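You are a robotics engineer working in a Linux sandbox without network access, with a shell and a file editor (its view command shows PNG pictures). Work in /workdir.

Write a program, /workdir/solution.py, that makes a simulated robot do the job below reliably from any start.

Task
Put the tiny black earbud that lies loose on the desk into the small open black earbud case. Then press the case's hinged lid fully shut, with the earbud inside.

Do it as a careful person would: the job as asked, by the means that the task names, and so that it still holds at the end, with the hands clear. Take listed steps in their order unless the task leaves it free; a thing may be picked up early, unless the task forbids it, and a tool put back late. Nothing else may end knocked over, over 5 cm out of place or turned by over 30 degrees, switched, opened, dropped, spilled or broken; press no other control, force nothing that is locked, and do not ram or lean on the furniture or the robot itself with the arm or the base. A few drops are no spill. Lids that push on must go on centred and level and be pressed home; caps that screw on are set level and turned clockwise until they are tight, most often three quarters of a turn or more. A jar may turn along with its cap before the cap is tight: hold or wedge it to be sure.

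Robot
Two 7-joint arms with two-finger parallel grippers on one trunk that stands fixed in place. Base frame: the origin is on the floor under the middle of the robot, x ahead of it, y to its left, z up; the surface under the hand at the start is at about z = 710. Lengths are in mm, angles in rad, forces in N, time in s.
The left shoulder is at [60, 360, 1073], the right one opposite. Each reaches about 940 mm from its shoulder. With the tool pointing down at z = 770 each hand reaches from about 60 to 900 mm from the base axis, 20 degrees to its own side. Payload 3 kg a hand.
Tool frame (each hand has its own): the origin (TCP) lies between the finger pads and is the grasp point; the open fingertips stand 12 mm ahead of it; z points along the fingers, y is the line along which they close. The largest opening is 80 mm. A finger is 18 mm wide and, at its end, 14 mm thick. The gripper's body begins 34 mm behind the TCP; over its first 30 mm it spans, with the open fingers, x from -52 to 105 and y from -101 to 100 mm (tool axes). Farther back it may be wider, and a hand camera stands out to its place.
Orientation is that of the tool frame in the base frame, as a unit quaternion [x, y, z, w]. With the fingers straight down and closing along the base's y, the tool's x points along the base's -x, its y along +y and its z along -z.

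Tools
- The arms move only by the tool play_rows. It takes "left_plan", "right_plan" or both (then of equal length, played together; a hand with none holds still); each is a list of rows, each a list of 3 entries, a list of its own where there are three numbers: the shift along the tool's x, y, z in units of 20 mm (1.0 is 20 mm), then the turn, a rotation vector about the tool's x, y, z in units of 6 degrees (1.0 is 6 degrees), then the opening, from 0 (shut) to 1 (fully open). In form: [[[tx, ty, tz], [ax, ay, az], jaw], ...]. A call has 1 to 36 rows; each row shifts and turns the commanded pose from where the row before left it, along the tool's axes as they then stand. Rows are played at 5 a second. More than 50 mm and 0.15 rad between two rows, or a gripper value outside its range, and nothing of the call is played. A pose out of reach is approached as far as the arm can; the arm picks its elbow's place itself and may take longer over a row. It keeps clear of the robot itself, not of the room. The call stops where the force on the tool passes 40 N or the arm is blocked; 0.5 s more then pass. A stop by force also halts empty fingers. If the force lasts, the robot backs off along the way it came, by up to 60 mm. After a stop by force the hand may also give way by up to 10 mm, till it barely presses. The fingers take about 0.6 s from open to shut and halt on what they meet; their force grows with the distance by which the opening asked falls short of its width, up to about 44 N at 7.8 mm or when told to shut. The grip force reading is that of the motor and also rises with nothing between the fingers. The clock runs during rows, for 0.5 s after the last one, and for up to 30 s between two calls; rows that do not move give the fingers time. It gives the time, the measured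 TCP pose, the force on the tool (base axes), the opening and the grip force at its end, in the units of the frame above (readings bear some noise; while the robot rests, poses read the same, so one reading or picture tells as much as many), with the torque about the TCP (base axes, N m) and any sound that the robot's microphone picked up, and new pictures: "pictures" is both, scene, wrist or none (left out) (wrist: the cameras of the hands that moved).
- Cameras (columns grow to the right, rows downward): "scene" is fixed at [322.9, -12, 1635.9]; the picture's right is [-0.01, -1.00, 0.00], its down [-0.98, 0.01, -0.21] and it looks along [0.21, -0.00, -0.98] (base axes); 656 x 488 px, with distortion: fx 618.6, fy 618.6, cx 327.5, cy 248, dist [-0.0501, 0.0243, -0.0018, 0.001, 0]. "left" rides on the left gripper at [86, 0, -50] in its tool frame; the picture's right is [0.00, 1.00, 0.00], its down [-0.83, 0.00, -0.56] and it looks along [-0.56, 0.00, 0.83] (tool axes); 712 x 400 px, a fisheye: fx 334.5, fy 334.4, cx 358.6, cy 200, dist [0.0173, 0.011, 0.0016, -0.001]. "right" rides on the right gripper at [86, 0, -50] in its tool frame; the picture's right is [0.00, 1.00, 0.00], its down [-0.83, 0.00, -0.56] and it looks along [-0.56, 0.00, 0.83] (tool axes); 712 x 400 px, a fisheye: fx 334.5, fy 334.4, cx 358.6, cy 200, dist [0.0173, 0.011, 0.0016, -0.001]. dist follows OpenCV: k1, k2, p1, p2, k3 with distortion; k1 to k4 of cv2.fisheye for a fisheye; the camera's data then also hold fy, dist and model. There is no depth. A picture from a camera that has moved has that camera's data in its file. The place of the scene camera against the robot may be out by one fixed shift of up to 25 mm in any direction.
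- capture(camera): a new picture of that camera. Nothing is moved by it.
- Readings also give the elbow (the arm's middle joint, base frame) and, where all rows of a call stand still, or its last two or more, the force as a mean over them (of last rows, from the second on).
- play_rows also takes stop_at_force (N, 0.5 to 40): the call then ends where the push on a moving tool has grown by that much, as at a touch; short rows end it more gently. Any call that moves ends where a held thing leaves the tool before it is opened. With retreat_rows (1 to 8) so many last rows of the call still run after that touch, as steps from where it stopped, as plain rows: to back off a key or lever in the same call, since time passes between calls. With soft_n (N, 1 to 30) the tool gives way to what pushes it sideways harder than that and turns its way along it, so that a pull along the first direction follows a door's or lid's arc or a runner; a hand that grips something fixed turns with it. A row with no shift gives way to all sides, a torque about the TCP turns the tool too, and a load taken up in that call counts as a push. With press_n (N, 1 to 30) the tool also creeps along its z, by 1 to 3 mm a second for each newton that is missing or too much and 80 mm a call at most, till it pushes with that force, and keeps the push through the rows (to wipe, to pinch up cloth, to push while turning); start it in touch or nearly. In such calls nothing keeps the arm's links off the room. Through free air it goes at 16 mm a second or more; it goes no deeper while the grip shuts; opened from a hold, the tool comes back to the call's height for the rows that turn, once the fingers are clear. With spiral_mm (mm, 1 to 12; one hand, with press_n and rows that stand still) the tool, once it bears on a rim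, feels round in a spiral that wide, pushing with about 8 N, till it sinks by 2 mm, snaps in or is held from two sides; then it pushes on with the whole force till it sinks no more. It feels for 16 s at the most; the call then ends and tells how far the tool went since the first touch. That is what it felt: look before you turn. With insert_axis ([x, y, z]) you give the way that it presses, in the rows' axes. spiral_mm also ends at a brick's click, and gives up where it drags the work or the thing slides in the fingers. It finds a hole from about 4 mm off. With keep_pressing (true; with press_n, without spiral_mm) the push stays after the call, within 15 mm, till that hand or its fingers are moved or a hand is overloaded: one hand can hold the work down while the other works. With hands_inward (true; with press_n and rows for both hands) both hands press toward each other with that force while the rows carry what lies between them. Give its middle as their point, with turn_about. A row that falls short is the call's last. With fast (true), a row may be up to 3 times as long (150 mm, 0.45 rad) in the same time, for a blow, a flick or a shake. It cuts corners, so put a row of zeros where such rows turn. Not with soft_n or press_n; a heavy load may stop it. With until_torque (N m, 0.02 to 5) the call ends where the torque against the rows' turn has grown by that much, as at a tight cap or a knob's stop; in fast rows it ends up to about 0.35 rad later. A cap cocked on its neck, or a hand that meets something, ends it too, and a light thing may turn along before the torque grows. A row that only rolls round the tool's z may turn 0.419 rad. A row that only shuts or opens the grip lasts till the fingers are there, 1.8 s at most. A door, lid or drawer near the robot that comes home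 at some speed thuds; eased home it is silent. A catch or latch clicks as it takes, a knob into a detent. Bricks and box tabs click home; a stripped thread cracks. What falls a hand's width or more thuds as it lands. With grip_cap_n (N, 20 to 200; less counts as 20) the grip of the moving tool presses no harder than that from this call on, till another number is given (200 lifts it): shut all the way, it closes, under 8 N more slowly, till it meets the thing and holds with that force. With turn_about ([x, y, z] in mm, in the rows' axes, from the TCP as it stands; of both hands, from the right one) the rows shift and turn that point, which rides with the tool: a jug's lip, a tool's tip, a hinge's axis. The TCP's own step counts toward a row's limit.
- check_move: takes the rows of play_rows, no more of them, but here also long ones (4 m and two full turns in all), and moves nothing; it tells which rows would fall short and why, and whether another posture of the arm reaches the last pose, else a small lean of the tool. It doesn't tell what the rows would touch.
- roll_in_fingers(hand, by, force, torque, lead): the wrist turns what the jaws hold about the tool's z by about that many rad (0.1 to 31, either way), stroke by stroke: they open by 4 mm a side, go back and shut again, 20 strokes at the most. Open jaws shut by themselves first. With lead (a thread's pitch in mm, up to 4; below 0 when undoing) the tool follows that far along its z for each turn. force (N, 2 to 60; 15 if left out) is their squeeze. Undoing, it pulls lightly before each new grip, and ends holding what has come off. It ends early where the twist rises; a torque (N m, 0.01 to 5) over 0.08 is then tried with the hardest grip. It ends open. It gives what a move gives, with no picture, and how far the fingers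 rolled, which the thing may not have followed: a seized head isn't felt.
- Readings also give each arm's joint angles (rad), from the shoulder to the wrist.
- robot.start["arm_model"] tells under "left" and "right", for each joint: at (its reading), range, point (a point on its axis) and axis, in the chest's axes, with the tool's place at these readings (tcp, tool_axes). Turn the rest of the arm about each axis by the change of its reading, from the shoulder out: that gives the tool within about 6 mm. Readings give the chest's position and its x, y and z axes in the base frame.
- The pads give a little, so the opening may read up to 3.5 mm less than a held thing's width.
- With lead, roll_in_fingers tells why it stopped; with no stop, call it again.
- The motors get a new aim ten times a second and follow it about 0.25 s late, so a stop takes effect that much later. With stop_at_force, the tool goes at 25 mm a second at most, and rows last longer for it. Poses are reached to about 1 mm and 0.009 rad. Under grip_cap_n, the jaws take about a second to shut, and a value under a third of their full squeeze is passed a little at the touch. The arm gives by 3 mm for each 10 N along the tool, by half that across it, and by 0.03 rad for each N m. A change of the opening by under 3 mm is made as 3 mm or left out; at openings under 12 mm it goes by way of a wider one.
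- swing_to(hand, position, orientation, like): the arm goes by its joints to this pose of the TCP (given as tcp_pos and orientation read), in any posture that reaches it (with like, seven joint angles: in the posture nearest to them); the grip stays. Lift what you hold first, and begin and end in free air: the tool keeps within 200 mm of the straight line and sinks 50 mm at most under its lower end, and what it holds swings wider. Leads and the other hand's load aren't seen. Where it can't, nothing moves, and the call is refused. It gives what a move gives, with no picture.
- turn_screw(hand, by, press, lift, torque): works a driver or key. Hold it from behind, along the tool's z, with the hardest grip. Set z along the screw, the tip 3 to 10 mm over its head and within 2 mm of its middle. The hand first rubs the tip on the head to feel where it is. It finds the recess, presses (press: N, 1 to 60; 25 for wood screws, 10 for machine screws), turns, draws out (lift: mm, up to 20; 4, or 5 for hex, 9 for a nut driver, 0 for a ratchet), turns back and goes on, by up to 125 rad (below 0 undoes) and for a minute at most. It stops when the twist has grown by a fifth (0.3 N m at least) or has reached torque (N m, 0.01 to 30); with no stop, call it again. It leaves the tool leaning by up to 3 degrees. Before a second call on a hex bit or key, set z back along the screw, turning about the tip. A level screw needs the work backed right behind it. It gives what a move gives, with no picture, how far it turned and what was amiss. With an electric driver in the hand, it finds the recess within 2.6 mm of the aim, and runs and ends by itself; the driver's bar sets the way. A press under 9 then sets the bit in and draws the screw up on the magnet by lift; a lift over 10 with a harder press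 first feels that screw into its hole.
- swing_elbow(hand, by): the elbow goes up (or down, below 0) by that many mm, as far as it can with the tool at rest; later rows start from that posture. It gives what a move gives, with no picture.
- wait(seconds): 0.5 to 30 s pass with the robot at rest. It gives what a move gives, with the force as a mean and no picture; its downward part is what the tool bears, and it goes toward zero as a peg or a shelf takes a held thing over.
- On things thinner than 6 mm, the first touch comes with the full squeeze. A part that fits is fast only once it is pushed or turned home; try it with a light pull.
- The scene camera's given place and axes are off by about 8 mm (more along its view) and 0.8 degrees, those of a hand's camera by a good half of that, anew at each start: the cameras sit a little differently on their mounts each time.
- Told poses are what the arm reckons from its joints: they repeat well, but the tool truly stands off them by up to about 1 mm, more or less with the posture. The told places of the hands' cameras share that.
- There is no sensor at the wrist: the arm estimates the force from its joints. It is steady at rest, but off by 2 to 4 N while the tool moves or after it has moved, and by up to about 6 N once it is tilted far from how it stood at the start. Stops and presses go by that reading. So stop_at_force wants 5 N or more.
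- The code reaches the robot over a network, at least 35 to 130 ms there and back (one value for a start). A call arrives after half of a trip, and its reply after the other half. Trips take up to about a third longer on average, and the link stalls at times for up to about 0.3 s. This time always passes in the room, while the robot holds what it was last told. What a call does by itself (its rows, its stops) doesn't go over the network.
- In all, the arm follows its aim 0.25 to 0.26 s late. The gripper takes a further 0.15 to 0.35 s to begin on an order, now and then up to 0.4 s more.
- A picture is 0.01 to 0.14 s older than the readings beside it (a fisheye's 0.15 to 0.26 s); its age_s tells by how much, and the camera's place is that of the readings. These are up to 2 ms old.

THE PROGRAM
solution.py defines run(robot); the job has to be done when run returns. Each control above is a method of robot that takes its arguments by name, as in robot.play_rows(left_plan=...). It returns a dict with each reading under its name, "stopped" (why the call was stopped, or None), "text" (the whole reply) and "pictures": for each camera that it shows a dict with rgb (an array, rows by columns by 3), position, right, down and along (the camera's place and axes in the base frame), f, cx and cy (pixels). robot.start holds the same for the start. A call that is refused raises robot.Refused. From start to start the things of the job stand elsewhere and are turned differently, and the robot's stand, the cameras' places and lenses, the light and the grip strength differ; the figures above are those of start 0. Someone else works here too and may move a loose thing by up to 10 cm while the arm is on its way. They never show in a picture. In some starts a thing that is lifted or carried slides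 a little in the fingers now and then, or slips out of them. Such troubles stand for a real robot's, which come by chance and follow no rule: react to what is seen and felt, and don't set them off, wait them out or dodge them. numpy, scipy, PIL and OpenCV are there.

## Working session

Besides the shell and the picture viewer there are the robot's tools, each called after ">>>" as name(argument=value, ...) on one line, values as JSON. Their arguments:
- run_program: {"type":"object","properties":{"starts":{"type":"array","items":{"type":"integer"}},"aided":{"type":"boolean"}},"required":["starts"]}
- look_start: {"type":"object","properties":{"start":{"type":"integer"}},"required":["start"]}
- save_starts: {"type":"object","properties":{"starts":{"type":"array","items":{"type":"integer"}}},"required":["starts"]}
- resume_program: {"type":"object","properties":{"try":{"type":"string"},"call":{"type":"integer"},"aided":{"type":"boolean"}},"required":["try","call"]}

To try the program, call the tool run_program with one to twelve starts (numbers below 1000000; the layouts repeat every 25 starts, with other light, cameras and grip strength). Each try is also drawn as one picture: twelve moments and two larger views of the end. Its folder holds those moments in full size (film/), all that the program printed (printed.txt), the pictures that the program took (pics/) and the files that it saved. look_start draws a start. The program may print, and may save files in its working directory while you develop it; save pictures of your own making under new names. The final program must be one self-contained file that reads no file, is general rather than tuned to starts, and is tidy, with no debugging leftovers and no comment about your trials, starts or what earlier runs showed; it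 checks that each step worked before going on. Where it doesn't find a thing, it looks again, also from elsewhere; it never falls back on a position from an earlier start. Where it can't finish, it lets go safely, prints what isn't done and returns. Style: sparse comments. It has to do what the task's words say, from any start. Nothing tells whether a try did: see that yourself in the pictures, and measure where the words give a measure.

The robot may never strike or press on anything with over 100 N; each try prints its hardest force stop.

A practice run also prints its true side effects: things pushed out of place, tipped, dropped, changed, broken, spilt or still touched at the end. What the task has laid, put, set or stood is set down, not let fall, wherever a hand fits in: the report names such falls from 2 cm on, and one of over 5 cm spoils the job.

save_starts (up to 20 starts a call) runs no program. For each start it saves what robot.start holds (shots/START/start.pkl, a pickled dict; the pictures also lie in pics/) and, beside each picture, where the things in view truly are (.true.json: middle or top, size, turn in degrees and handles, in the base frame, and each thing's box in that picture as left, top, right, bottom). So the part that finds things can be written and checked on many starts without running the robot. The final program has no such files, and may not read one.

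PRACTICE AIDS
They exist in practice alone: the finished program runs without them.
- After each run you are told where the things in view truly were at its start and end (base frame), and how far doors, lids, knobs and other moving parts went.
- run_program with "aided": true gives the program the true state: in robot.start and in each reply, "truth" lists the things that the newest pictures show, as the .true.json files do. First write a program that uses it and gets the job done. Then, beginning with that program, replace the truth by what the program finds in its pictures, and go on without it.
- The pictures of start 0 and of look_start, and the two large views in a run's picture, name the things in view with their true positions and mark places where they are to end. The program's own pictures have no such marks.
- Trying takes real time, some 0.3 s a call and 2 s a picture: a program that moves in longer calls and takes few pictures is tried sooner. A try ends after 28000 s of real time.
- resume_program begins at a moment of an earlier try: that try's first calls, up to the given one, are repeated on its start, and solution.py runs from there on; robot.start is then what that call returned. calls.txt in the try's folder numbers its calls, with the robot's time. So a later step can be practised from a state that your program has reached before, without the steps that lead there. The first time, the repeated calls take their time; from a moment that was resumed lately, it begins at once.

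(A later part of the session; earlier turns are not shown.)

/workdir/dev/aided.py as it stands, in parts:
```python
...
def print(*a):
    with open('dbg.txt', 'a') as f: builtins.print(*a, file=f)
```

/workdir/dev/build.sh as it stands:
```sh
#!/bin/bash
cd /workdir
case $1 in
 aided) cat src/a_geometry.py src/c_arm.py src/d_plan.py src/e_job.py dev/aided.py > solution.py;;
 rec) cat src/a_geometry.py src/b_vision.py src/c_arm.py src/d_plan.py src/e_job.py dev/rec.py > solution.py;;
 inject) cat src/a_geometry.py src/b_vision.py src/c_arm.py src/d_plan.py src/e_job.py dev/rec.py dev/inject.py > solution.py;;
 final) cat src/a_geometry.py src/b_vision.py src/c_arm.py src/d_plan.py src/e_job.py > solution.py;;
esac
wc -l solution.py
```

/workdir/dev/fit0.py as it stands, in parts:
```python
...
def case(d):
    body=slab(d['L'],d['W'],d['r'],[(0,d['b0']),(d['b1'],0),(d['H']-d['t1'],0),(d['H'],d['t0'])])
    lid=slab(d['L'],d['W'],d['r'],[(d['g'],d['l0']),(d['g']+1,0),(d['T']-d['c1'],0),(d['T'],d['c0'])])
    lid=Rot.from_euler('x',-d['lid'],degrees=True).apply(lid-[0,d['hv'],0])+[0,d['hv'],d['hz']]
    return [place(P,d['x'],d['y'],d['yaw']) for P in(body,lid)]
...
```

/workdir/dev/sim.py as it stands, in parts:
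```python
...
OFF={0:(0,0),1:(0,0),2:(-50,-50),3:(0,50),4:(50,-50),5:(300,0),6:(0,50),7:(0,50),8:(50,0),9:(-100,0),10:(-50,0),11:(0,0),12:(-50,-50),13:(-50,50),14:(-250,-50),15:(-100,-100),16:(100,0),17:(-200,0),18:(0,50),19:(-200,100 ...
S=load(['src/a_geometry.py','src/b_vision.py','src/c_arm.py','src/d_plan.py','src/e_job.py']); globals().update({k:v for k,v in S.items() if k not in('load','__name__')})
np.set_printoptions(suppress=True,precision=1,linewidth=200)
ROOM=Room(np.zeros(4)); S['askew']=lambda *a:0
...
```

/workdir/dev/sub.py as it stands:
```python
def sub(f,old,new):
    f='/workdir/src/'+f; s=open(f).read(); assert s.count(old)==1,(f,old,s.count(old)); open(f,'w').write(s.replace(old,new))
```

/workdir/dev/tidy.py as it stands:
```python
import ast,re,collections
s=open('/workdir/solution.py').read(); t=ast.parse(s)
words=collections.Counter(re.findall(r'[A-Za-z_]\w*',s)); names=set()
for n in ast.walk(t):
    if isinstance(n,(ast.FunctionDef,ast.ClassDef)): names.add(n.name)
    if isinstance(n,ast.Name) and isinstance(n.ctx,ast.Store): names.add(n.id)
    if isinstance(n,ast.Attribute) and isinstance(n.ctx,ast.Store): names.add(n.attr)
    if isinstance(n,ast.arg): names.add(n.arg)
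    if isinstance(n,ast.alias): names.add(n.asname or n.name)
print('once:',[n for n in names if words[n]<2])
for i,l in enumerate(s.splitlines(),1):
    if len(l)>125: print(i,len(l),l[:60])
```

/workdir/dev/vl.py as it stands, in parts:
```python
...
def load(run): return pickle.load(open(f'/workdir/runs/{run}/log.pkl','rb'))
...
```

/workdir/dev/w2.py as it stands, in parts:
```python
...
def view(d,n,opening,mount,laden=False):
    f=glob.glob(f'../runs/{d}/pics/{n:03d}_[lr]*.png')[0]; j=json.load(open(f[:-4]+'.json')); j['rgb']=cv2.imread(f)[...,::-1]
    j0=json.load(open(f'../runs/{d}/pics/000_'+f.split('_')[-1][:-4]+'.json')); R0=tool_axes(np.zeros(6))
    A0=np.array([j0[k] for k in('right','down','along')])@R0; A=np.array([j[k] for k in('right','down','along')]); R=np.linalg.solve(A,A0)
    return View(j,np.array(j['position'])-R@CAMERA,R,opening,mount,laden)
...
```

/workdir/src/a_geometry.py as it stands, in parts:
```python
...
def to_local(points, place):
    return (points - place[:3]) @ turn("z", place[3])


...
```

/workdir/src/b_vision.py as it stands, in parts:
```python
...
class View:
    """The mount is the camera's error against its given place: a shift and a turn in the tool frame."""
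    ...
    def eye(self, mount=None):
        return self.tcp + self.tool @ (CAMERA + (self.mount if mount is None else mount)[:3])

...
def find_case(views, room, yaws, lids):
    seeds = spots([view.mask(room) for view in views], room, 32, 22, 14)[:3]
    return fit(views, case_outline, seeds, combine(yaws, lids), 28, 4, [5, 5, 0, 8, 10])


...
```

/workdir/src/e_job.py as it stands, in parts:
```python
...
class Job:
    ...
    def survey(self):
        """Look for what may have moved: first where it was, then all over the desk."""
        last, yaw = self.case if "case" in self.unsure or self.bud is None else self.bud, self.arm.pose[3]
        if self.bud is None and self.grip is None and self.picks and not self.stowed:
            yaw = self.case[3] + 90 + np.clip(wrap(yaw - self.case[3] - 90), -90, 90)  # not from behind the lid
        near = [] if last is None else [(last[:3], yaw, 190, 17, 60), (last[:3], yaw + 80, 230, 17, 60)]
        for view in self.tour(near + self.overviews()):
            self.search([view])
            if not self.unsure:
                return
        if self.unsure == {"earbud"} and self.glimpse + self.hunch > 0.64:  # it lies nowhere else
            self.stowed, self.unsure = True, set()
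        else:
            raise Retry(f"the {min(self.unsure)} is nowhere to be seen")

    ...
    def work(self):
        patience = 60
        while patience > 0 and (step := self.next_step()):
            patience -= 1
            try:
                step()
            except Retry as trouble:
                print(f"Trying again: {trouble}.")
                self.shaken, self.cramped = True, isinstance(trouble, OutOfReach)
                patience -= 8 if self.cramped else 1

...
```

```bash
cd /workdir/dev; cat w2.py; cat w3.py | head -30; sed -n 1,330p ../src/b_vision.py | grep -n "def find_case" -A32; cat ../runs/046_start505/pics/100_left.json | head -c 700
```

```text
from sim import *
import glob,json,cv2,os
def view(d,n,opening,mount,laden=False):
    f=glob.glob(f'../runs/{d}/pics/{n:03d}_[lr]*.png')[0]; j=json.load(open(f[:-4]+'.json')); j['rgb']=cv2.imread(f)[...,::-1]
    j0=json.load(open(f'../runs/{d}/pics/000_'+f.split('_')[-1][:-4]+'.json')); R0=tool_axes(np.zeros(6))
    A0=np.array([j0[k] for k in('right','down','along')])@R0; A=np.array([j[k] for k in('right','down','along')]); R=np.linalg.solve(A,A0)
    return View(j,np.array(j['position'])-R@CAMERA,R,opening,mount,laden)
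if __name__=='__main__':
    d='045_start416'; m=np.zeros(6); ROOM.corner=np.array([542.5,-92.5,710,0])
    s,c=S['calibrate']([view(d,10,44,m),view(d,14,10,m)],ROOM); print(s,c,m); ROOM.corner=c
    print('first',find_case([view(d,10,44,m),view(d,14,10,m)],ROOM,range(0,360,15),[100]),'truth 628 112 -113')
    for n in (36,60,84,106,127): print(n,'askew %.2f'%S['askew'] (view(d,n,15,m,True),-18) if 0 else '', '%.2f'%askew(view(d,n,15,m,True),-18))
    s,case=find_case([view(d,114,60,m)],ROOM,range(0,360,15),[100]); print(s,case, find_case([view(d,117,60,m)],ROOM,range(0,360,15),[100]))
    print('131',slip(view(d,131,15,m,True).mask(ROOM),case_outline,case))
    t=np.array([599,30,710,-111,100.]); print('235 vs end truth',slip(view(d,235,15,m,True).mask(ROOM),case_outline,t))
    st,co=insert_strokes(-18,15); k=(st[:,1,3]==90)&(st[:,1,4]==-24); print(st[k][np.argmin(co[k])],co[k].min())
from w2 import *
import pickle
V=[]
for f in sorted(glob.glob('../runs/02[3-8]*/log.pkl')+glob.glob('../runs/0[34]*/log.pkl')):
    for i,e in enumerate(pickle.load(open(f,'rb'))):
        if e.get('tag')!='fetch' or not e['laden']: continue
        r=e['read']; h=e['cam']; R=Rot.from_quat(r[h+'_orientation']).as_matrix()
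        V.append((f[8:11]+'_'+f.split('start')[1][:-8],View(e['pic'],np.array(r[h+'_tcp_pos']),R,r[h+'_width'],e['mount'].copy(),True),round(np.degrees(np.arctan2(R[2,0],-R[2,2]))/6)*6,e['pic']['rgb']))
m=np.array([-1.1,1.3,-6.3,.4,-.2,-.2])
for n in (36,60,84,106,127): V.append(('416_%d'%n,view('045_start416',n,15,m,True),-18,cv2.imread(f'../runs/045_start416/pics/{n:03d}_right.png')[...,::-1]))
def new(view,pitch,offs):
    middle, line = view.tcp + view.tool @ held_bud(pitch)[:, :3].mean(0), view.tool[:, 1]
    probes = middle + np.multiply.outer(np.outer([-1,1],offs+[-10]), unit(np.cross(middle - view.eye(), line)))
    sh=np.median(view.shade(probes[...,None,:] + np.outer(range(-4, 5), line), masked=False), -1)
    pads = view.tcp + combine([8.75], np.array([-1, 1]) * (view.opening / 2 + 5), range(0, 9, 2)) @ view.tool.T
    return np.max(sh[:,:-1].min(1) - np.maximum(sh[:,-1], np.median(view.shade(pads, masked=False))))
ims=[]; print(len(V))
for name,v,p,rgb in V:
    a=askew(v,p); b=[new(v,p,o) for o in ([3,6],[3,5,7],[3,7],[4,8])]
    if max(a,*b)>.3:
        print(name,p,'%.2f'%a,np.round(b,2).tolist()); c=v.project(v.tcp+v.tool@held_bud(p)[:,:3].mean(0)).astype(int)
        im=cv2.resize((255*(np.array(rgb)[c[1]-55:c[1]+55,c[0]-45:c[0]+45,::-1]/255)**.6).astype(np.uint8),None,fx=1.6,fy=1.6); cv2.drawMarker(im,(72,88),(0,255,0),0,6); cv2.putText(im,name,(2,14),0,.45,(0,0,255),1); ims.append(im)
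c=10; ims+=[0*ims[0]]*(-len(ims)%c); cv2.imwrite('../dev_a.png',np.vstack([np.hstack(ims[i:i+c]) for i in range(0,len(ims),c)]))
for s in (-9,-7,7,9):
    A=[]
    for name,v,p,rgb in V:
        t=v.tcp; mid=t+v.tool@held_bud(p)[:,:3].mean(0); d=unit(np.cross(mid-v.eye(),v.tool[:,1])); hb=S['held_bud']
        S['held_bud']=held_bud=lambda q,hb=hb,d=d,v=v: hb(q)+np.r_[s*d@v.tool,0]
        A.append((askew(v,p),new(v,p,[3,6]),new(v,p,[2.5,5.5]))); S['held_bud']=held_bud=hb
    print('shift',s,(np.array(A)>.6).mean(0).round(2).tolist())
280:def find_case(views, room, yaws, lids):
281-    seeds = spots([view.mask(room) for view in views], room, 32, 22, 14)[:3]
282-    return fit(views, case_outline, seeds, combine(yaws, lids), 28, 4, [5, 5, 0, 8, 10])
283-
284-
285-def find_bud(views, room, case):
286-    seeds = spots([view.mask(room, case_parts(case)) for view in views], room, 9, 6, 6)
287-    return fit(views, bud_outline, seeds, range(0, 360, 30), 4, 1, [3, 3, 0, 20])
288-
289-
290-def slip(view, outline, place):
291-    """How well a thing fits at about its place, how much better farther off, and the slight shift that suits it."""
292-    shifts = combine(*[np.arange(-18, 18.1, 0.75)] * 2, [0])
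293-    scores = match([view], outline, place, shifts, 1)
294-    best = np.argmax(scores - 0.015 * (shifts ** 2).sum(1))
295-    return scores[best], scores.max() - scores[best], shifts[best]
296-
297-
298-def askew(view, pitch):
299-    """Signs that the held earbud is off its seat: more than a glint is light there, and the other side is dark."""
300-    middle, line = view.tcp + view.tool @ held_bud(pitch)[:, :3].mean(0), view.tool[:, 1]
301-    probes = middle + np.outer([-3, 3, -6, 6, 10, -10], unit(np.cross(middle - view.eye(), line)))
302-    *seat, beside = np.split(np.median(view.shade(probes[:, None] + np.outer(range(-4, 5), line), masked=False), 1), 3)
303-    pads = view.tcp + combine([8.75], np.array([-1, 1]) * (view.opening / 2 + 5), range(0, 9, 2)) @ view.tool.T
304-    return np.max(np.minimum(*seat) - np.maximum(beside, np.median(view.shade(pads, masked=False))))
305-
306-
307-def filled(view, case):
308-    """How well the earbud's outline fits something lighter in the dark of the open case."""
309-    shifts = to_world(combine(np.arange(-22, 22.1, 1.2), np.arange(-8.4, 8.5, 1.2), [CASE_FLOOR]), case) - case[:3]
310-    sight = case[:3] + [0, 0, 8] + np.outer(range(0, 70, 2), unit(view.eye() - case[:3]))
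311-    shifts, view = shifts[(case_gap(sight[:, None] + shifts, case) > 2).all(0)], view.mask(None)
312-    return max(-match([view], bud_outline, np.r_[case[:3], yaw], shifts, 1.5, needed=1).min(initial=0)
{"position": [679.7, -59.8, 841.1], "right": [-0.2489, 0.9686, -0.0032], "down": [0.6549, 0.1708, 0.7362], "along": [0.7135, 0.181, -0.6768], "f": 334.5, "cx": 358.6, "cy": 200.0, "fy": 334.4, "dist": [0.0173, 0.011, 0.0016, -0.001], "model": "fisheye", "age_s": 0.237}
```

```bash
cd /workdir/dev; export OMP_NUM_THREADS=1; cat > w4.py <<'E'
from w2 import *
d='046_start505'; m=np.zeros(6); ROOM.corner=np.array([742.5,-92.5,710,0])
s,c=S['calibrate']([view(d,23,44,m),view(d,27,10,m)],ROOM); print(s,c,m)
for n in (82,86,100,103,119,122,137,140,154,158,173,176,191,194,201):
    v=view(d,n,60 if n in(82,100,119,137,154,173,191,201) else 80,m)
    R=v.tool; print(n,'tcp',v.tcp,'yaw %.0f p %.0f'%(np.degrees(np.arctan2(-R[0,1],R[1,1])),np.degrees(np.arctan2(R[2,0],-R[2,2]))),find_case([v],ROOM,range(30,150,15),range(0,101,20)))
E
python w4.py
```

```text
0.34970677 [754.3 -97.  710.   -0. ] [-6.3  1.6  2.9  3.1  0.7 -0.8]
82 tcp [811.1  12.8 890.1] yaw 98 p 32 (np.float32(0.7298667), array([821.4, -22.7, 710. ,  86.8,  93.6]))
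86 tcp [762.6  11.8 798.1] yaw 45 p -24 (np.float32(0.80755955), array([821.9, -19.9, 710. ,  86.5, 106. ]))
100 tcp [771.8 -36.2 811.9] yaw 14 p -13 (np.float32(0.73468614), array([817.6, -21. , 710. ,  87.1,  -0.2]))
103 tcp [775.7  11.  799.7] yaw 44 p -30 (np.float32(0.24634205), array([984.3, 298.7, 710. , 123.5,  -8.3]))
119 tcp [774.3 -35.1 811.6] yaw 14 p -13 (np.float32(0.71665525), array([817.3, -19.2, 710. ,  85.5,  -8. ]))
122 tcp [771.2  12.4 799.1] yaw 45 p -24 (np.float32(0.6580366), array([817.7, -12.5, 710. ,  88. ,  15. ]))
137 tcp [773.8 -35.3 812.6] yaw 15 p -13 (np.float32(0.7510342), array([817.1, -19.2, 710. ,  86.2,  -1.9]))
140 tcp [775.2  12.1 800.2] yaw 44 p -30 (np.float32(0.24436456), array([992.2, 306.9, 710. , 135.4,  -3. ]))
154 tcp [773.1 -33.8 812.3] yaw 14 p -13 (np.float32(0.77631295), array([816.9, -20.7, 710. ,  86.1,   1.3]))
158 tcp [777.1  11.7 800.1] yaw 44 p -30 (np.float32(0.219186), array([ 881.3, -115.7,  714. ,   54.2,   83.1]))
173 tcp [772.5 -34.5 812.1] yaw 14 p -13 (np.float32(0.71511966), array([815.8, -19. , 710. ,  88.2,  -5. ]))
176 tcp [771.4  12.3 799.5] yaw 44 p -30 (np.float32(0.2880977), array([989.4, 306.2, 710. , 137.2,   0.1]))
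191 tcp [773.2 -34.  811.3] yaw 14 p -13 (np.float32(0.7414264), array([814.7, -26.2, 710. ,  85.4,   9.8]))
194 tcp [778.9  13.8 785.2] yaw 42 p -24 (np.float32(0.7403106), array([818.8, -18.9, 710. ,  85. ,  23.9]))
201 tcp [774.7 -43.1 811.9] yaw 27 p -13 (np.float32(0.64571136), array([813.7, -25. , 710. ,  88.5,  -8.3]))
```

```bash
cd /workdir/dev; export OMP_NUM_THREADS=1; sed -i 's/view(d,23,44,m),view(d,27,10,m)/view(d,20,44,m),view(d,23,10,m)/' w4.py; python w4.py
```

```text
0.84504414 [741.8 -92.1 710.   -0. ] [ 3.2 -1.  -7.1 -0.2 -0.1 -0.1]
82 tcp [811.1  12.8 890.1] yaw 98 p 32 (np.float32(0.9265977), array([814.7, -24.8, 710. ,  84.7,  97.2]))
86 tcp [762.6  11.8 798.1] yaw 45 p -24 (np.float32(0.9211668), array([815.2, -24.5, 710. ,  84.6, 100.1]))
100 tcp [771.8 -36.2 811.9] yaw 14 p -13 (np.float32(0.914905), array([814.9, -24.3, 710. ,  83.9,  75.6]))
103 tcp [775.7  11.  799.7] yaw 44 p -30 (np.float32(0.22883464), array([ 881.9, -119.5,  714. ,   58.2,   76.9]))
119 tcp [774.3 -35.1 811.6] yaw 14 p -13 (np.float32(0.91395855), array([814.7, -24.4, 710. ,  84.4,  85. ]))
122 tcp [771.2  12.4 799.1] yaw 45 p -24 (np.float32(0.9201893), array([815.2, -24.2, 710. ,  84.3,  85.6]))
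137 tcp [773.8 -35.3 812.6] yaw 15 p -13 (np.float32(0.91725177), array([814.4, -23. , 710. ,  83.9,  76.4]))
140 tcp [775.2  12.1 800.2] yaw 44 p -30 (np.float32(0.20813356), array([ 881.2, -120.2,  714. ,   64.7,   81.1]))
154 tcp [773.1 -33.8 812.3] yaw 14 p -13 (np.float32(0.9219974), array([814.1, -23.3, 710. ,  84.1,  73.4]))
158 tcp [777.1  11.7 800.1] yaw 44 p -30 (np.float32(0.19689433), array([ 881.1, -118.3,  714. ,   58.1,   56.7]))
173 tcp [772.5 -34.5 812.1] yaw 14 p -13 (np.float32(0.92235243), array([813.6, -23.1, 710. ,  84. ,  80.9]))
176 tcp [771.4  12.3 799.5] yaw 44 p -30 (np.float32(0.18172586), array([ 875.1, -119.8,  714. ,   61.5,   76. ]))
191 tcp [773.2 -34.  811.3] yaw 14 p -13 (np.float32(0.9118118), array([811.8, -23.6, 710. ,  82.2,  25.9]))
194 tcp [778.9  13.8 785.2] yaw 42 p -24 (np.float32(0.92013144), array([812.5, -23.8, 710. ,  82.9,  31.8]))
201 tcp [774.7 -43.1 811.9] yaw 27 p -13 (np.float32(0.9331053), array([812.5, -23.9, 710. ,  83.7,  -4. ]))
```

```bash
cd /workdir/dev; export OMP_NUM_THREADS=1; cat > w5.py <<'E'
from sim import *
import pickle,glob
out=[]
fs=sorted(glob.glob('../runs/0[2-4]*/log.pkl'))[int(sys.argv[1])::2]
for f in fs:
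    for i,e in enumerate(pickle.load(open(f,'rb'))):
        k=e['known']; 
        if e.get('tag')!='survey' or e['corner'] is None or not k.get('earbud case lid') or not k.get('earbud case') or e['laden']: continue
        lid=k['earbud case lid']['now']
        if not 15<lid<97: continue
        r=e['read']; h=e['cam']; R=Rot.from_quat(r[h+'_orientation']).as_matrix(); ROOM.corner=e['corner']
        v=View(e['pic'],np.array(r[h+'_tcp_pos']),R,r[h+'_width'],e['mount'].copy(),False)
        c=k['earbud case']; t=np.r_[c['centre'][:2],710,c['yaw']]; s,case=find_case([v],ROOM,t[3]+np.arange(-75,76,15),range(0,101,20))
        d=to_local(v.eye(),t); print('%s lid %.0f err %.0f az %.0f slant %.0f dist %.0f score %.2f across %.1f'%(f[8:-8],lid,case[4]-lid,np.degrees(np.arctan2(d[1],abs(d[0]))),np.degrees(np.arctan2(np.hypot(*d[:2]),d[2])),np.linalg.norm(d),s,to_local(case[:3],t)[1]),flush=True)
E
(python w5.py 0 > /tmp/wa.txt 2>&1 &); python w5.py 1 > /tmp/wb.txt 2>&1; sleep 10; cat /tmp/wa.txt /tmp/wb.txt | sort -k7 -n | cut -d' ' -f2- 
```

```text
lid 43 err -5 az -87 slant 10 dist 270 score 0.92 across 0.7
lid 42 err -0 az -81 slant 5 dist 186 score 0.94 across -0.3
lid 36 err -11 az -80 slant 20 dist 198 score 0.80 across 1.0
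lid 90 err 0 az -63 slant 2 dist 263 score 0.93 across -0.3
lid 90 err -0 az -62 slant 2 dist 263 score 0.93 across 0.1
lid 57 err -3 az -60 slant 17 dist 268 score 0.93 across -0.1
lid 95 err -0 az -60 slant 2 dist 220 score 0.93 across -0.7
lid 51 err -5 az -59 slant 8 dist 260 score 0.93 across -0.1
lid 46 err -7 az -52 slant 42 dist 197 score 0.79 across 3.0
lid 29 err -5 az -46 slant 24 dist 196 score 0.93 across 0.8
lid 28 err -7 az -46 slant 15 dist 271 score 0.93 across 0.5
lid 40 err -1 az -43 slant 2 dist 191 score 0.95 across 0.5
lid 47 err -1 az -43 slant 6 dist 196 score 0.94 across 0.2
lid 54 err -1 az -41 slant 38 dist 197 score 0.90 across -0.6
lid 56 err -1 az -40 slant 24 dist 222 score 0.92 across 0.1
lid 69 err 0 az -38 slant 2 dist 191 score 0.94 across 0.0
lid 42 err -4 az -34 slant 15 dist 222 score 0.93 across -0.1
lid 55 err -2 az -33 slant 7 dist 190 score 0.87 across 0.3
lid 46 err -5 az -31 slant 12 dist 196 score 0.91 across 0.4
lid 36 err -5 az -31 slant 19 dist 275 score 0.92 across 0.4
lid 36 err -1 az -28 slant 8 dist 198 score 0.94 across 0.3
lid 37 err -2 az -24 slant 43 dist 186 score 0.90 across -0.9
lid 22 err -6 az -23 slant 19 dist 263 score 0.88 across 0.3
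lid 37 err -1 az -22 slant 47 dist 185 score 0.91 across -0.3
lid 47 err -1 az -21 slant 43 dist 191 score 0.92 across 0.3
lid 20 err -4 az -20 slant 38 dist 194 score 0.88 across 0.7
lid 54 err -4 az -20 slant 22 dist 192 score 0.89 across -0.8
lid 49 err -1 az -17 slant 18 dist 198 score 0.83 across -0.3
lid 48 err -4 az -16 slant 14 dist 194 score 0.91 across 0.8
lid 36 err -17 az -14 slant 14 dist 195 score 0.60 across 0.3
lid 34 err -2 az -13 slant 46 dist 182 score 0.87 across 0.4
lid 62 err 0 az -11 slant 18 dist 197 score 0.83 across 0.7
lid 19 err -3 az -11 slant 43 dist 201 score 0.92 across -0.3
lid 90 err 0 az -10 slant 34 dist 205 score 0.82 across 0.1
lid 90 err 0 az -10 slant 34 dist 206 score 0.80 across 0.0
lid 90 err 0 az -10 slant 34 dist 207 score 0.82 across 0.4
lid 24 err -6 az -5 slant 13 dist 261 score 0.94 across -0.2
lid 90 err 1 az -2 slant 43 dist 190 score 0.85 across 0.3
lid 95 err 1 az -0 slant 42 dist 183 score 0.85 across -0.0
lid 16 err -4 az 12 slant 1 dist 192 score 0.94 across 0.8
lid 90 err 1 az 19 slant 2 dist 188 score 0.94 across 0.2
lid 29 err -1 az 20 slant 37 dist 186 score 0.91 across 0.3
lid 51 err -22 az 21 slant 41 dist 184 score 0.44 across -70.2
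lid 15 err -4 az 24 slant 2 dist 192 score 0.93 across 0.7
lid 48 err 12 az 25 slant 41 dist 193 score 0.26 across -200.3
lid 90 err 1 az 28 slant 2 dist 189 score 0.94 across -0.3
lid 35 err -20 az 30 slant 11 dist 187 score 0.81 across 3.9
lid 34 err 0 az 31 slant 42 dist 179 score 0.93 across -0.8
lid 44 err 3 az 38 slant 30 dist 181 score 0.93 across -0.6
lid 90 err -1 az 46 slant 23 dist 305 score 0.87 across 0.8
lid 90 err -2 az 46 slant 24 dist 305 score 0.87 across 0.4
lid 42 err -3 az 49 slant 46 dist 184 score 0.94 across -0.4
lid 16 err -4 az 52 slant 2 dist 191 score 0.93 across 0.2
lid 90 err 1 az 53 slant 49 dist 300 score 0.91 across 0.5
lid 90 err 1 az 53 slant 49 dist 300 score 0.91 across 0.5
lid 90 err 1 az 53 slant 49 dist 300 score 0.91 across 0.9
lid 15 err -12 az 65 slant 27 dist 187 score 0.93 across 0.1
lid 16 err -6 az 65 slant 27 dist 188 score 0.92 across 0.4
lid 90 err -0 az 66 slant 40 dist 347 score 0.81 across 0.2
lid 90 err -0 az 66 slant 40 dist 348 score 0.82 across 0.3
lid 16 err -12 az 66 slant 27 dist 188 score 0.93 across -0.1
lid 90 err -0 az 67 slant 40 dist 347 score 0.81 across 0.0
lid 19 err -14 az 67 slant 28 dist 190 score 0.92 across -0.3
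lid 90 err -4 az 70 slant 7 dist 390 score 0.93 across 0.8
lid 90 err -3 az 71 slant 7 dist 390 score 0.93 across 0.3
lid 90 err -4 az 71 slant 7 dist 390 score 0.93 across 0.5
lid 32 err -1 az 71 slant 19 dist 183 score 0.94 across 0.6
lid 36 err -10 az 76 slant 15 dist 231 score 0.87 across 0.8
lid 90 err -1 az 78 slant 37 dist 230 score 0.93 across 0.3
lid 90 err -2 az 78 slant 36 dist 334 score 0.92 across 0.3
lid 90 err -2 az 78 slant 36 dist 335 score 0.92 across 0.1
lid 90 err -2 az 78 slant 36 dist 335 score 0.92 across 0.4
```

```bash
cd /workdir/dev; export OMP_NUM_THREADS=1; python - <<'E'
from sub import sub
sub('e_job.py','if self.bud is None and self.grip is None and self.picks and not self.stowed:','if self.bud is None and self.grip is None and self.picks:')
sub('e_job.py','patience = 60','patience = 70')
E
(timeout 570 python sim.py 0 2 4 6 8 10 12 14 16 18 20 22 24 > /tmp/sa.txt 2>&1 &) ; timeout 570 python sim.py 1 3 5 7 9 11 13 15 17 19 21 23 > /tmp/sb.txt 2>&1; sleep 5; cat /tmp/sa.txt /tmp/sb.txt | sort -n | sed 's/ laden [0-9]* z[0-9]*//; s/ tilt0//; s/ ac-*0//; s/ shut[L]*\[[^]]*\]/ s/g'
```

```text
0 ok room 20 j 0.34 rows 288 stray 0.00 t16 grip[p12 r27 o64 d-11] put[p12 r20 fall14 y100] s s
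1 ok room 12 j 0.29 rows 445 stray 0.52 t100 draw[p48 r16 105mm] grip[p-12 r71 o46 d3] put[p-12 r26 fall14 y-80] s s put[p-30 r12]
2 ok room 16 j 0.13 rows 412 stray 0.52 t47 draw[p-30 r23 60mm] grip[p-30 r19 o80 d10] put[p-30 r21 fall18 y90] s s put[p6 r20]
3 ok room 17 j 0.28 rows 382 stray 0.00 t24 draw[p18 r23 60mm] grip[p-24 r62 o46 d0] put[p-24 r22 fall18 ac-2 y-100] s s put[p-24 r21]
4 ok room 11 j 0.30 rows 340 stray 0.45 t21 draw[p24 r22 30mm] grip[p-18 r23 o46 d7] put[p-18 r19 fall14 y-90] s s
5 ok room 5 j 0.30 rows 565 stray 0.70 t30 draw[p42 r33 45mm] gripL[p-30 r5 o80 d-15] LAY gripL[p-24 r22 o80 d6] putL[p-24 r22 fall18 ac-2 y-80] s s
6 ok room 22 j 0.29 rows 260 stray 0.00 t5 grip[p-18 r60 o46 d0] put[p-30 r30 fall3 tilt-12 y90] s s
7 ok room 5 j 0.34 rows 350 stray 0.00 t24 grip[p6 r7 o80 d-26] put[p6 r38 fall3 y-90] s s
8 ok room 10 j 0.36 rows 385 stray 0.70 t63 draw[p-30 r11 90mm] grip[p-12 r21 o80 d3] put[p-12 r21 fall14 y-80] s s put[p-24 r9]
9 ok room 11 j 0.35 rows 282 stray 0.00 t9 grip[p-18 r11 o64 d10] put[p-18 r21 fall18 y-100] s s
10 ok room 21 j 0.19 rows 263 stray 0.00 t6 grip[p-18 r64 o46 d8] put[p-18 r28 fall3 ac-2 y90] s s
11 ok room 13 j 0.18 rows 458 stray 0.70 t72 draw[p-42 r18 135mm] grip[p36 r25 o46 d3] put[p36 r24 fall11 ac-2 y-80] s s put[p-24 r13]
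12 ok room 17 j 0.35 rows 259 stray 0.00 t7 grip[p0 r73 o46 d1] put[p0 r21 fall11 y80] s s
13 ok room 18 j 0.32 rows 288 stray 0.00 t6 grip[p-12 r24 o46 d-1] put[p-12 r21 fall3 y90] s s
14 ok room 15 j 0.11 rows 413 stray 0.52 t37 draw[p6 r20 60mm] grip[p6 r29 o46 d31] put[p-18 r16 fall1 tilt-24 ac2 y90] s s put[p6 r24]
15 ok room 16 j 0.10 rows 286 stray 0.00 t14 grip[p24 r16 o80 d-14] put[p24 r22 fall18 y90] s s
16 ok room 11 j 0.18 rows 420 stray 0.70 t39 draw[p-48 r20 60mm] grip[p-12 r29 o46 d0] put[p-12 r11 fall3 y90] s s put[p-36 r21]
17 ok room 13 j 0.23 rows 399 stray 0.00 t11 grip[p42 r13 o64 d13] LAY grip[p-6 r29 o64 d18] put[p18 r17 fall1 tilt24 ac2 y-90] s s
18 ok room 19 j 0.12 rows 460 stray 0.52 t58 draw[p-36 r24 105mm] grip[p12 r21 o64 d19] put[p12 r19 fall18 y80] s s put[p-24 r19]
19 ok room 12 j 0.30 rows 417 stray 0.00 t15 grip[p-12 r21 o64 d28] put[p-12 r13 fall18 y100] s s
21 ok room 6 j 0.20 rows 481 stray 0.70 t49 draw[p6 r13 30mm] draw[p-24 r15 90mm] grip[p-12 r74 o46 d4] put[p-6 r13 fall1 tilt6 y90] s s put[p-18 r7]
23 ok room 9 j 0.28 rows 314 stray 0.00 t13 grip[p-30 r9 o80 d-18] put[p-24 r25 fall11 tilt6 y90] s s
```

```bash
cd /workdir; pkill -f sim.py; tail -3 /tmp/sa.txt | cut -c1-60; dev/build.sh final; python dev/tidy.py; cp solution.py solution_final_v7.py
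```

```text
14 ok room 15 j 0.11 rows 413 laden 46 z47 stray 0.52 t37 dr
16 ok room 11 j 0.18 rows 420 laden 44 z47 stray 0.70 t39 dr
18 ok room 19 j 0.12 rows 460 laden 52 z53 stray 0.52 t58 dr
1504 solution.py
once: ['run', 'data']
```

>>> run_program(starts=[530,500,502,504,506,507,509,510,514,515,519,521])

```text
start 530: the program ran to its end; ended at 285 s after 116 calls; force stops 0; side effects: none; picture: runs/047_start530/film.png
truly, at the start (base frame, mm): earbud middle [822.0, 67.0, 716.0], turned -27.0 degrees; earbud case middle [846.0, -5.0, 720.0], turned 106.0 degrees; earbud case lid middle [820.0, -13.0, 747.0], turned to 100.0 degrees (shut 0.0, open 100.0); microphone mute button middle [871.0, 140.0, 893.0], slid to -0.0 (shut 0.0, open 2.0); microphone middle [864.0, 124.0, 860.0], turned to -0.0 degrees (shut -10.0, open 45.0); microphone arm middle [885.0, 246.0, 813.0], turned to 0.0 degrees (shut -50.0, open 15.0)
truly, at the end (base frame, mm): earbud case middle [820.0, -4.0, 720.0], turned 96.0 degrees; earbud case lid middle [820.0, -4.0, 736.0], turned to -0.0 degrees (shut 0.0, open 100.0)
truly, parts that move: earbud case lid turns from 0 (shut) to 100 (open) degrees: 100 at the start, -0 to 100 on the way, -0 at the end; microphone mute button slides from 0 (shut) to 2 (open) mm: -0 at the start, -0 to -0 on the way, -0 at the end; microphone turns from -10 (shut) to 45 (open) degrees: -0 at the start, -0 to -0 on the way, -0 at the end; microphone arm turns from -50 (shut) to 15 (open) degrees: 0 at the start, 0 to 0 on the way, 0 at the end; microphone forearm turns from -40 (shut) to 60 (open) degrees: -0 at the start, -0 to -0 on the way, -0 at the end; left ctrl key slides from 0 (shut) to 3 (open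) mm: -0 at the start, -0 to -0 on the way, -0 at the end; left shift key slides from 0 (shut) to 3 (open) mm: -0 at the start, -0 to -0 on the way, -0 at the end; caps key slides from 0 (shut) to 3 (open) mm: -0 at the start, -0 to -0 on the way, -0 at the end
Trying again: the case is not seen where it was.
Done: the earbud is in the case and the lid is shut.

start 500: the program ran to its end; ended at 123 s after 54 calls; force stops 0; side effects: none; picture: runs/047_start500/film.png
truly, at the start (base frame, mm): earbud middle [641.0, -9.0, 716.0], turned -13.0 degrees; earbud case middle [559.0, -15.0, 720.0], turned 133.0 degrees; earbud case lid middle [539.0, -34.0, 747.0], turned to 100.0 degrees (shut 0.0, open 100.0); microphone mute button middle [571.0, 140.0, 893.0], slid to -0.0 (shut 0.0, open 2.0); microphone middle [564.0, 124.0, 860.0], turned to -0.0 degrees (shut -10.0, open 45.0); microphone forearm middle [656.0, 240.0, 884.0], turned to -0.0 degrees (shut -40.0, open 60.0); microphone arm middle [585.0, 246.0, 813.0], turned to 0.0 degrees (shut -50.0, open 15.0); brown phone middle [807.0, -159.0, 828.0], turned 1.0 degrees; caps key middle [594.0, -301.0, 731.0], slid to -0.0 (shut 0.0, open 3.0); tab key middle [613.0, -298.0, 732.0], slid to -0.0 (shut 0.0, open 3.0); left ctrl key middle [556.0, -296.0, 729.0], slid to -0.0 (shut 0.0, open 3.0); tick key middle [632.0, -294.0, 733.0], slid to -0.0 (shut 0.0, open 3.0); left shift key middle [575.0, -305.0, 730.0], slid to -0.0 (shut 0.0, open 3.0); esc key middle [651.0, -294.0, 734.0], slid to -0.0 (shut 0.0, open 3.0); one key middle [632.0, -313.0, 733.0], slid to -0.0 (shut 0.0, open 3.0); sys key middle [556.0, -320.0, 729.0], slid to -0.0 (shut 0.0, open 3.0)
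truly, at the end (base frame, mm): earbud case middle [555.0, -20.0, 720.0], turned 127.0 degrees; earbud case lid middle [555.0, -20.0, 736.0], turned to -0.0 degrees (shut 0.0, open 100.0); aluminium wrist rest middle [493.0, -440.0, 722.0], turned -90.0 degrees; microphone arm middle [585.0, 246.0, 813.0], turned to 0.0 degrees (shut -50.0, open 15.0); microphone forearm middle [656.0, 240.0, 884.0], turned to -0.0 degrees (shut -40.0, open 60.0); space key middle [556.0, -415.0, 729.0], slid to -0.0 (shut 0.0, open 3.0); right alt key middle [556.0, -484.0, 729.0], slid to -0.0 (shut 0.0, open 3.0); fn key middle [556.0, -503.0, 729.0], slid to -0.0 (shut 0.0, open 3.0); n key middle [575.0, -431.0, 730.0], slid to -0.0 (shut 0.0, open 3.0); m key middle [575.0, -450.0, 730.0], slid to -0.0 (shut 0.0, open 3.0); microphone mute button middle [571.0, 140.0, 893.0], slid to -0.0 (shut 0.0, open 2.0); b key middle [575.0, -412.0, 730.0], slid to -0.0 (shut 0.0, open 3.0); right ctrl key middle [556.0, -522.0, 729.0], slid to -0.0 (shut 0.0, open 3.0); comma key middle [575.0, -469.0, 730.0], slid to -0.0 (shut 0.0, open 3.0); v key middle [575.0, -393.0, 730.0], slid to -0.0 (shut 0.0, open 3.0); dot key middle [575.0, -488.0, 730.0], slid to -0.0 (shut 0.0, open 3.0)
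truly, parts that move: earbud case lid turns from 0 (shut) to 100 (open) degrees: 100 at the start, -0 to 100 on the way, -0 at the end; microphone mute button slides from 0 (shut) to 2 (open) mm: -0 at the start, -0 to -0 on the way, -0 at the end; microphone turns from -10 (shut) to 45 (open) degrees: -0 at the start, -0 to -0 on the way, -0 at the end; microphone forearm turns from -40 (shut) to 60 (open) degrees: -0 at the start, -0 to -0 on the way, -0 at the end; microphone arm turns from -50 (shut) to 15 (open) degrees: 0 at the start, 0 to 0 on the way, 0 at the end; caps key slides from 0 (shut) to 3 (open) mm: -0 at the start, -0 to -0 on the way, -0 at the end; tab key slides from 0 (shut) to 3 (open) mm: -0 at the start, -0 to -0 on the way, -0 at the end; left ctrl key slides from 0 (shut) to 3 (open) mm: -0 at the start, -0 to -0 on the way, -0 at the end
Done: the earbud is in the case and the lid is shut.

start 502: the program ran to its end; ended at 331 s after 106 calls; force stops 0; side effects: earbud case was pushed out of place; picture: runs/047_start502/film.png
truly, at the start (base frame, mm): earbud middle [449.0, 42.0, 716.0], turned 146.0 degrees; earbud case middle [613.0, -41.0, 720.0], turned 7.0 degrees; earbud case lid middle [610.0, -14.0, 747.0], turned to 100.0 degrees (shut 0.0, open 100.0); microphone forearm middle [606.0, 190.0, 884.0], turned to -0.0 degrees (shut -40.0, open 60.0); microphone mute button middle [521.0, 90.0, 893.0], slid to -0.0 (shut 0.0, open 2.0); microphone arm middle [535.0, 196.0, 813.0], turned to 0.0 degrees (shut -50.0, open 15.0); microphone middle [514.0, 74.0, 860.0], turned to -0.0 degrees (shut -10.0, open 45.0); headset middle [600.0, 335.0, 801.0], turned -90.0 degrees; brown phone middle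 [757.0, -209.0, 828.0], turned 1.0 degrees; left ctrl key middle [506.0, -346.0, 729.0], slid to -0.0 (shut 0.0, open 3.0); caps key middle [544.0, -351.0, 731.0], slid to -0.0 (shut 0.0, open 3.0); tab key middle [563.0, -348.0, 732.0], slid to -0.0 (shut 0.0, open 3.0); left shift key middle [525.0, -355.0, 730.0], slid to -0.0 (shut 0.0, open 3.0); tick key middle [582.0, -344.0, 733.0], slid to -0.0 (shut 0.0, open 3.0); esc key middle [601.0, -344.0, 734.0], slid to -0.0 (shut 0.0, open 3.0); sys key middle [506.0, -370.0, 729.0], slid to -0.0 (shut 0.0, open 3.0)
truly, at the end (base frame, mm): earbud middle [630.0, 51.0, 720.0], turned -147.0 degrees; earbud case middle [633.0, 44.0, 720.0], turned 33.0 degrees; earbud case lid middle [633.0, 44.0, 736.0], turned to -0.0 degrees (shut 0.0, open 100.0); aluminium wrist rest middle [443.0, -490.0, 722.0], turned -90.0 degrees; space key middle [506.0, -465.0, 729.0], slid to -0.0 (shut 0.0, open 3.0); left alt key middle [506.0, -393.0, 729.0], slid to -0.0 (shut 0.0, open 3.0); v key middle [525.0, -443.0, 730.0], slid to -0.0 (shut 0.0, open 3.0); c key middle [525.0, -424.0, 730.0], slid to -0.0 (shut 0.0, open 3.0); b key middle [525.0, -462.0, 730.0], slid to -0.0 (shut 0.0, open 3.0); sys key middle [506.0, -370.0, 729.0], slid to -0.0 (shut 0.0, open 3.0); x key middle [525.0, -405.0, 730.0], slid to -0.0 (shut 0.0, open 3.0); n key middle [525.0, -481.0, 730.0], slid to -0.0 (shut 0.0, open 3.0); z key middle [525.0, -386.0, 730.0], slid to -0.0 (shut 0.0, open 3.0); m key middle [525.0, -500.0, 730.0], slid to -0.0 (shut 0.0, open 3.0); left ctrl key middle [506.0, -346.0, 729.0], slid to -0.0 (shut 0.0, open 3.0); right alt key middle [506.0, -534.0, 729.0], slid to -0.0 (shut 0.0, open 3.0)
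truly, parts that move: earbud case lid turns from 0 (shut) to 100 (open) degrees: 100 at the start, -0 to 100 on the way, -0 at the end; microphone forearm turns from -40 (shut) to 60 (open) degrees: -0 at the start, -0 to -0 on the way, -0 at the end; microphone mute button slides from 0 (shut) to 2 (open) mm: -0 at the start, -0 to -0 on the way, -0 at the end; microphone arm turns from -50 (shut) to 15 (open) degrees: 0 at the start, 0 to 0 on the way, 0 at the end; microphone turns from -10 (shut) to 45 (open) degrees: -0 at the start, -0 to -0 on the way, -0 at the end; left ctrl key slides from 0 (shut) to 3 (open) mm: -0 at the start, -0 to -0 on the way, -0 at the end; caps key slides from 0 (shut) to 3 (open) mm: -0 at the start, -0 to -0 on the way, -0 at the end; tab key slides from 0 (shut) to 3 (open) mm: -0 at the start, -0 to -0 on the way, -0 at the end
Trying again: the case is not seen where it was.
Trying again: no safe way to put the case back.
Trying again: no safe way to put the case back.
Trying again: no safe way to put the case back.
Trying again: no safe way to put the case back.
Trying again: no safe way to put the case back.
Not done: the case is out of its place.

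start 504: the program ran to its end; ended at 207 s after 75 calls; force stops 0; side effects: none; picture: runs/047_start504/film.png
truly, at the start (base frame, mm): earbud middle [644.0, -54.0, 716.0], turned 143.0 degrees; earbud case middle [554.0, -12.0, 720.0], turned 176.0 degrees; earbud case lid middle [552.0, -39.0, 747.0], turned to 100.0 degrees (shut 0.0, open 100.0); microphone mute button middle [621.0, 90.0, 893.0], slid to -0.0 (shut 0.0, open 2.0); microphone arm middle [635.0, 196.0, 813.0], turned to 0.0 degrees (shut -50.0, open 15.0); microphone middle [614.0, 74.0, 860.0], turned to -0.0 degrees (shut -10.0, open 45.0); microphone forearm middle [706.0, 190.0, 884.0], turned to -0.0 degrees (shut -40.0, open 60.0); headset middle [700.0, 335.0, 801.0], turned -90.0 degrees; left ctrl key middle [606.0, -346.0, 729.0], slid to -0.0 (shut 0.0, open 3.0); left shift key middle [625.0, -356.0, 730.0], slid to -0.0 (shut 0.0, open 3.0); sys key middle [606.0, -370.0, 729.0], slid to -0.0 (shut 0.0, open 3.0); caps key middle [644.0, -351.0, 731.0], slid to -0.0 (shut 0.0, open 3.0); tab key middle [663.0, -348.0, 732.0], slid to -0.0 (shut 0.0, open 3.0); a key middle [644.0, -377.0, 731.0], slid to -0.0 (shut 0.0, open 3.0); z key middle [625.0, -386.0, 730.0], slid to -0.0 (shut 0.0, open 3.0); tick key middle [682.0, -344.0, 733.0], slid to -0.0 (shut 0.0, open 3.0)
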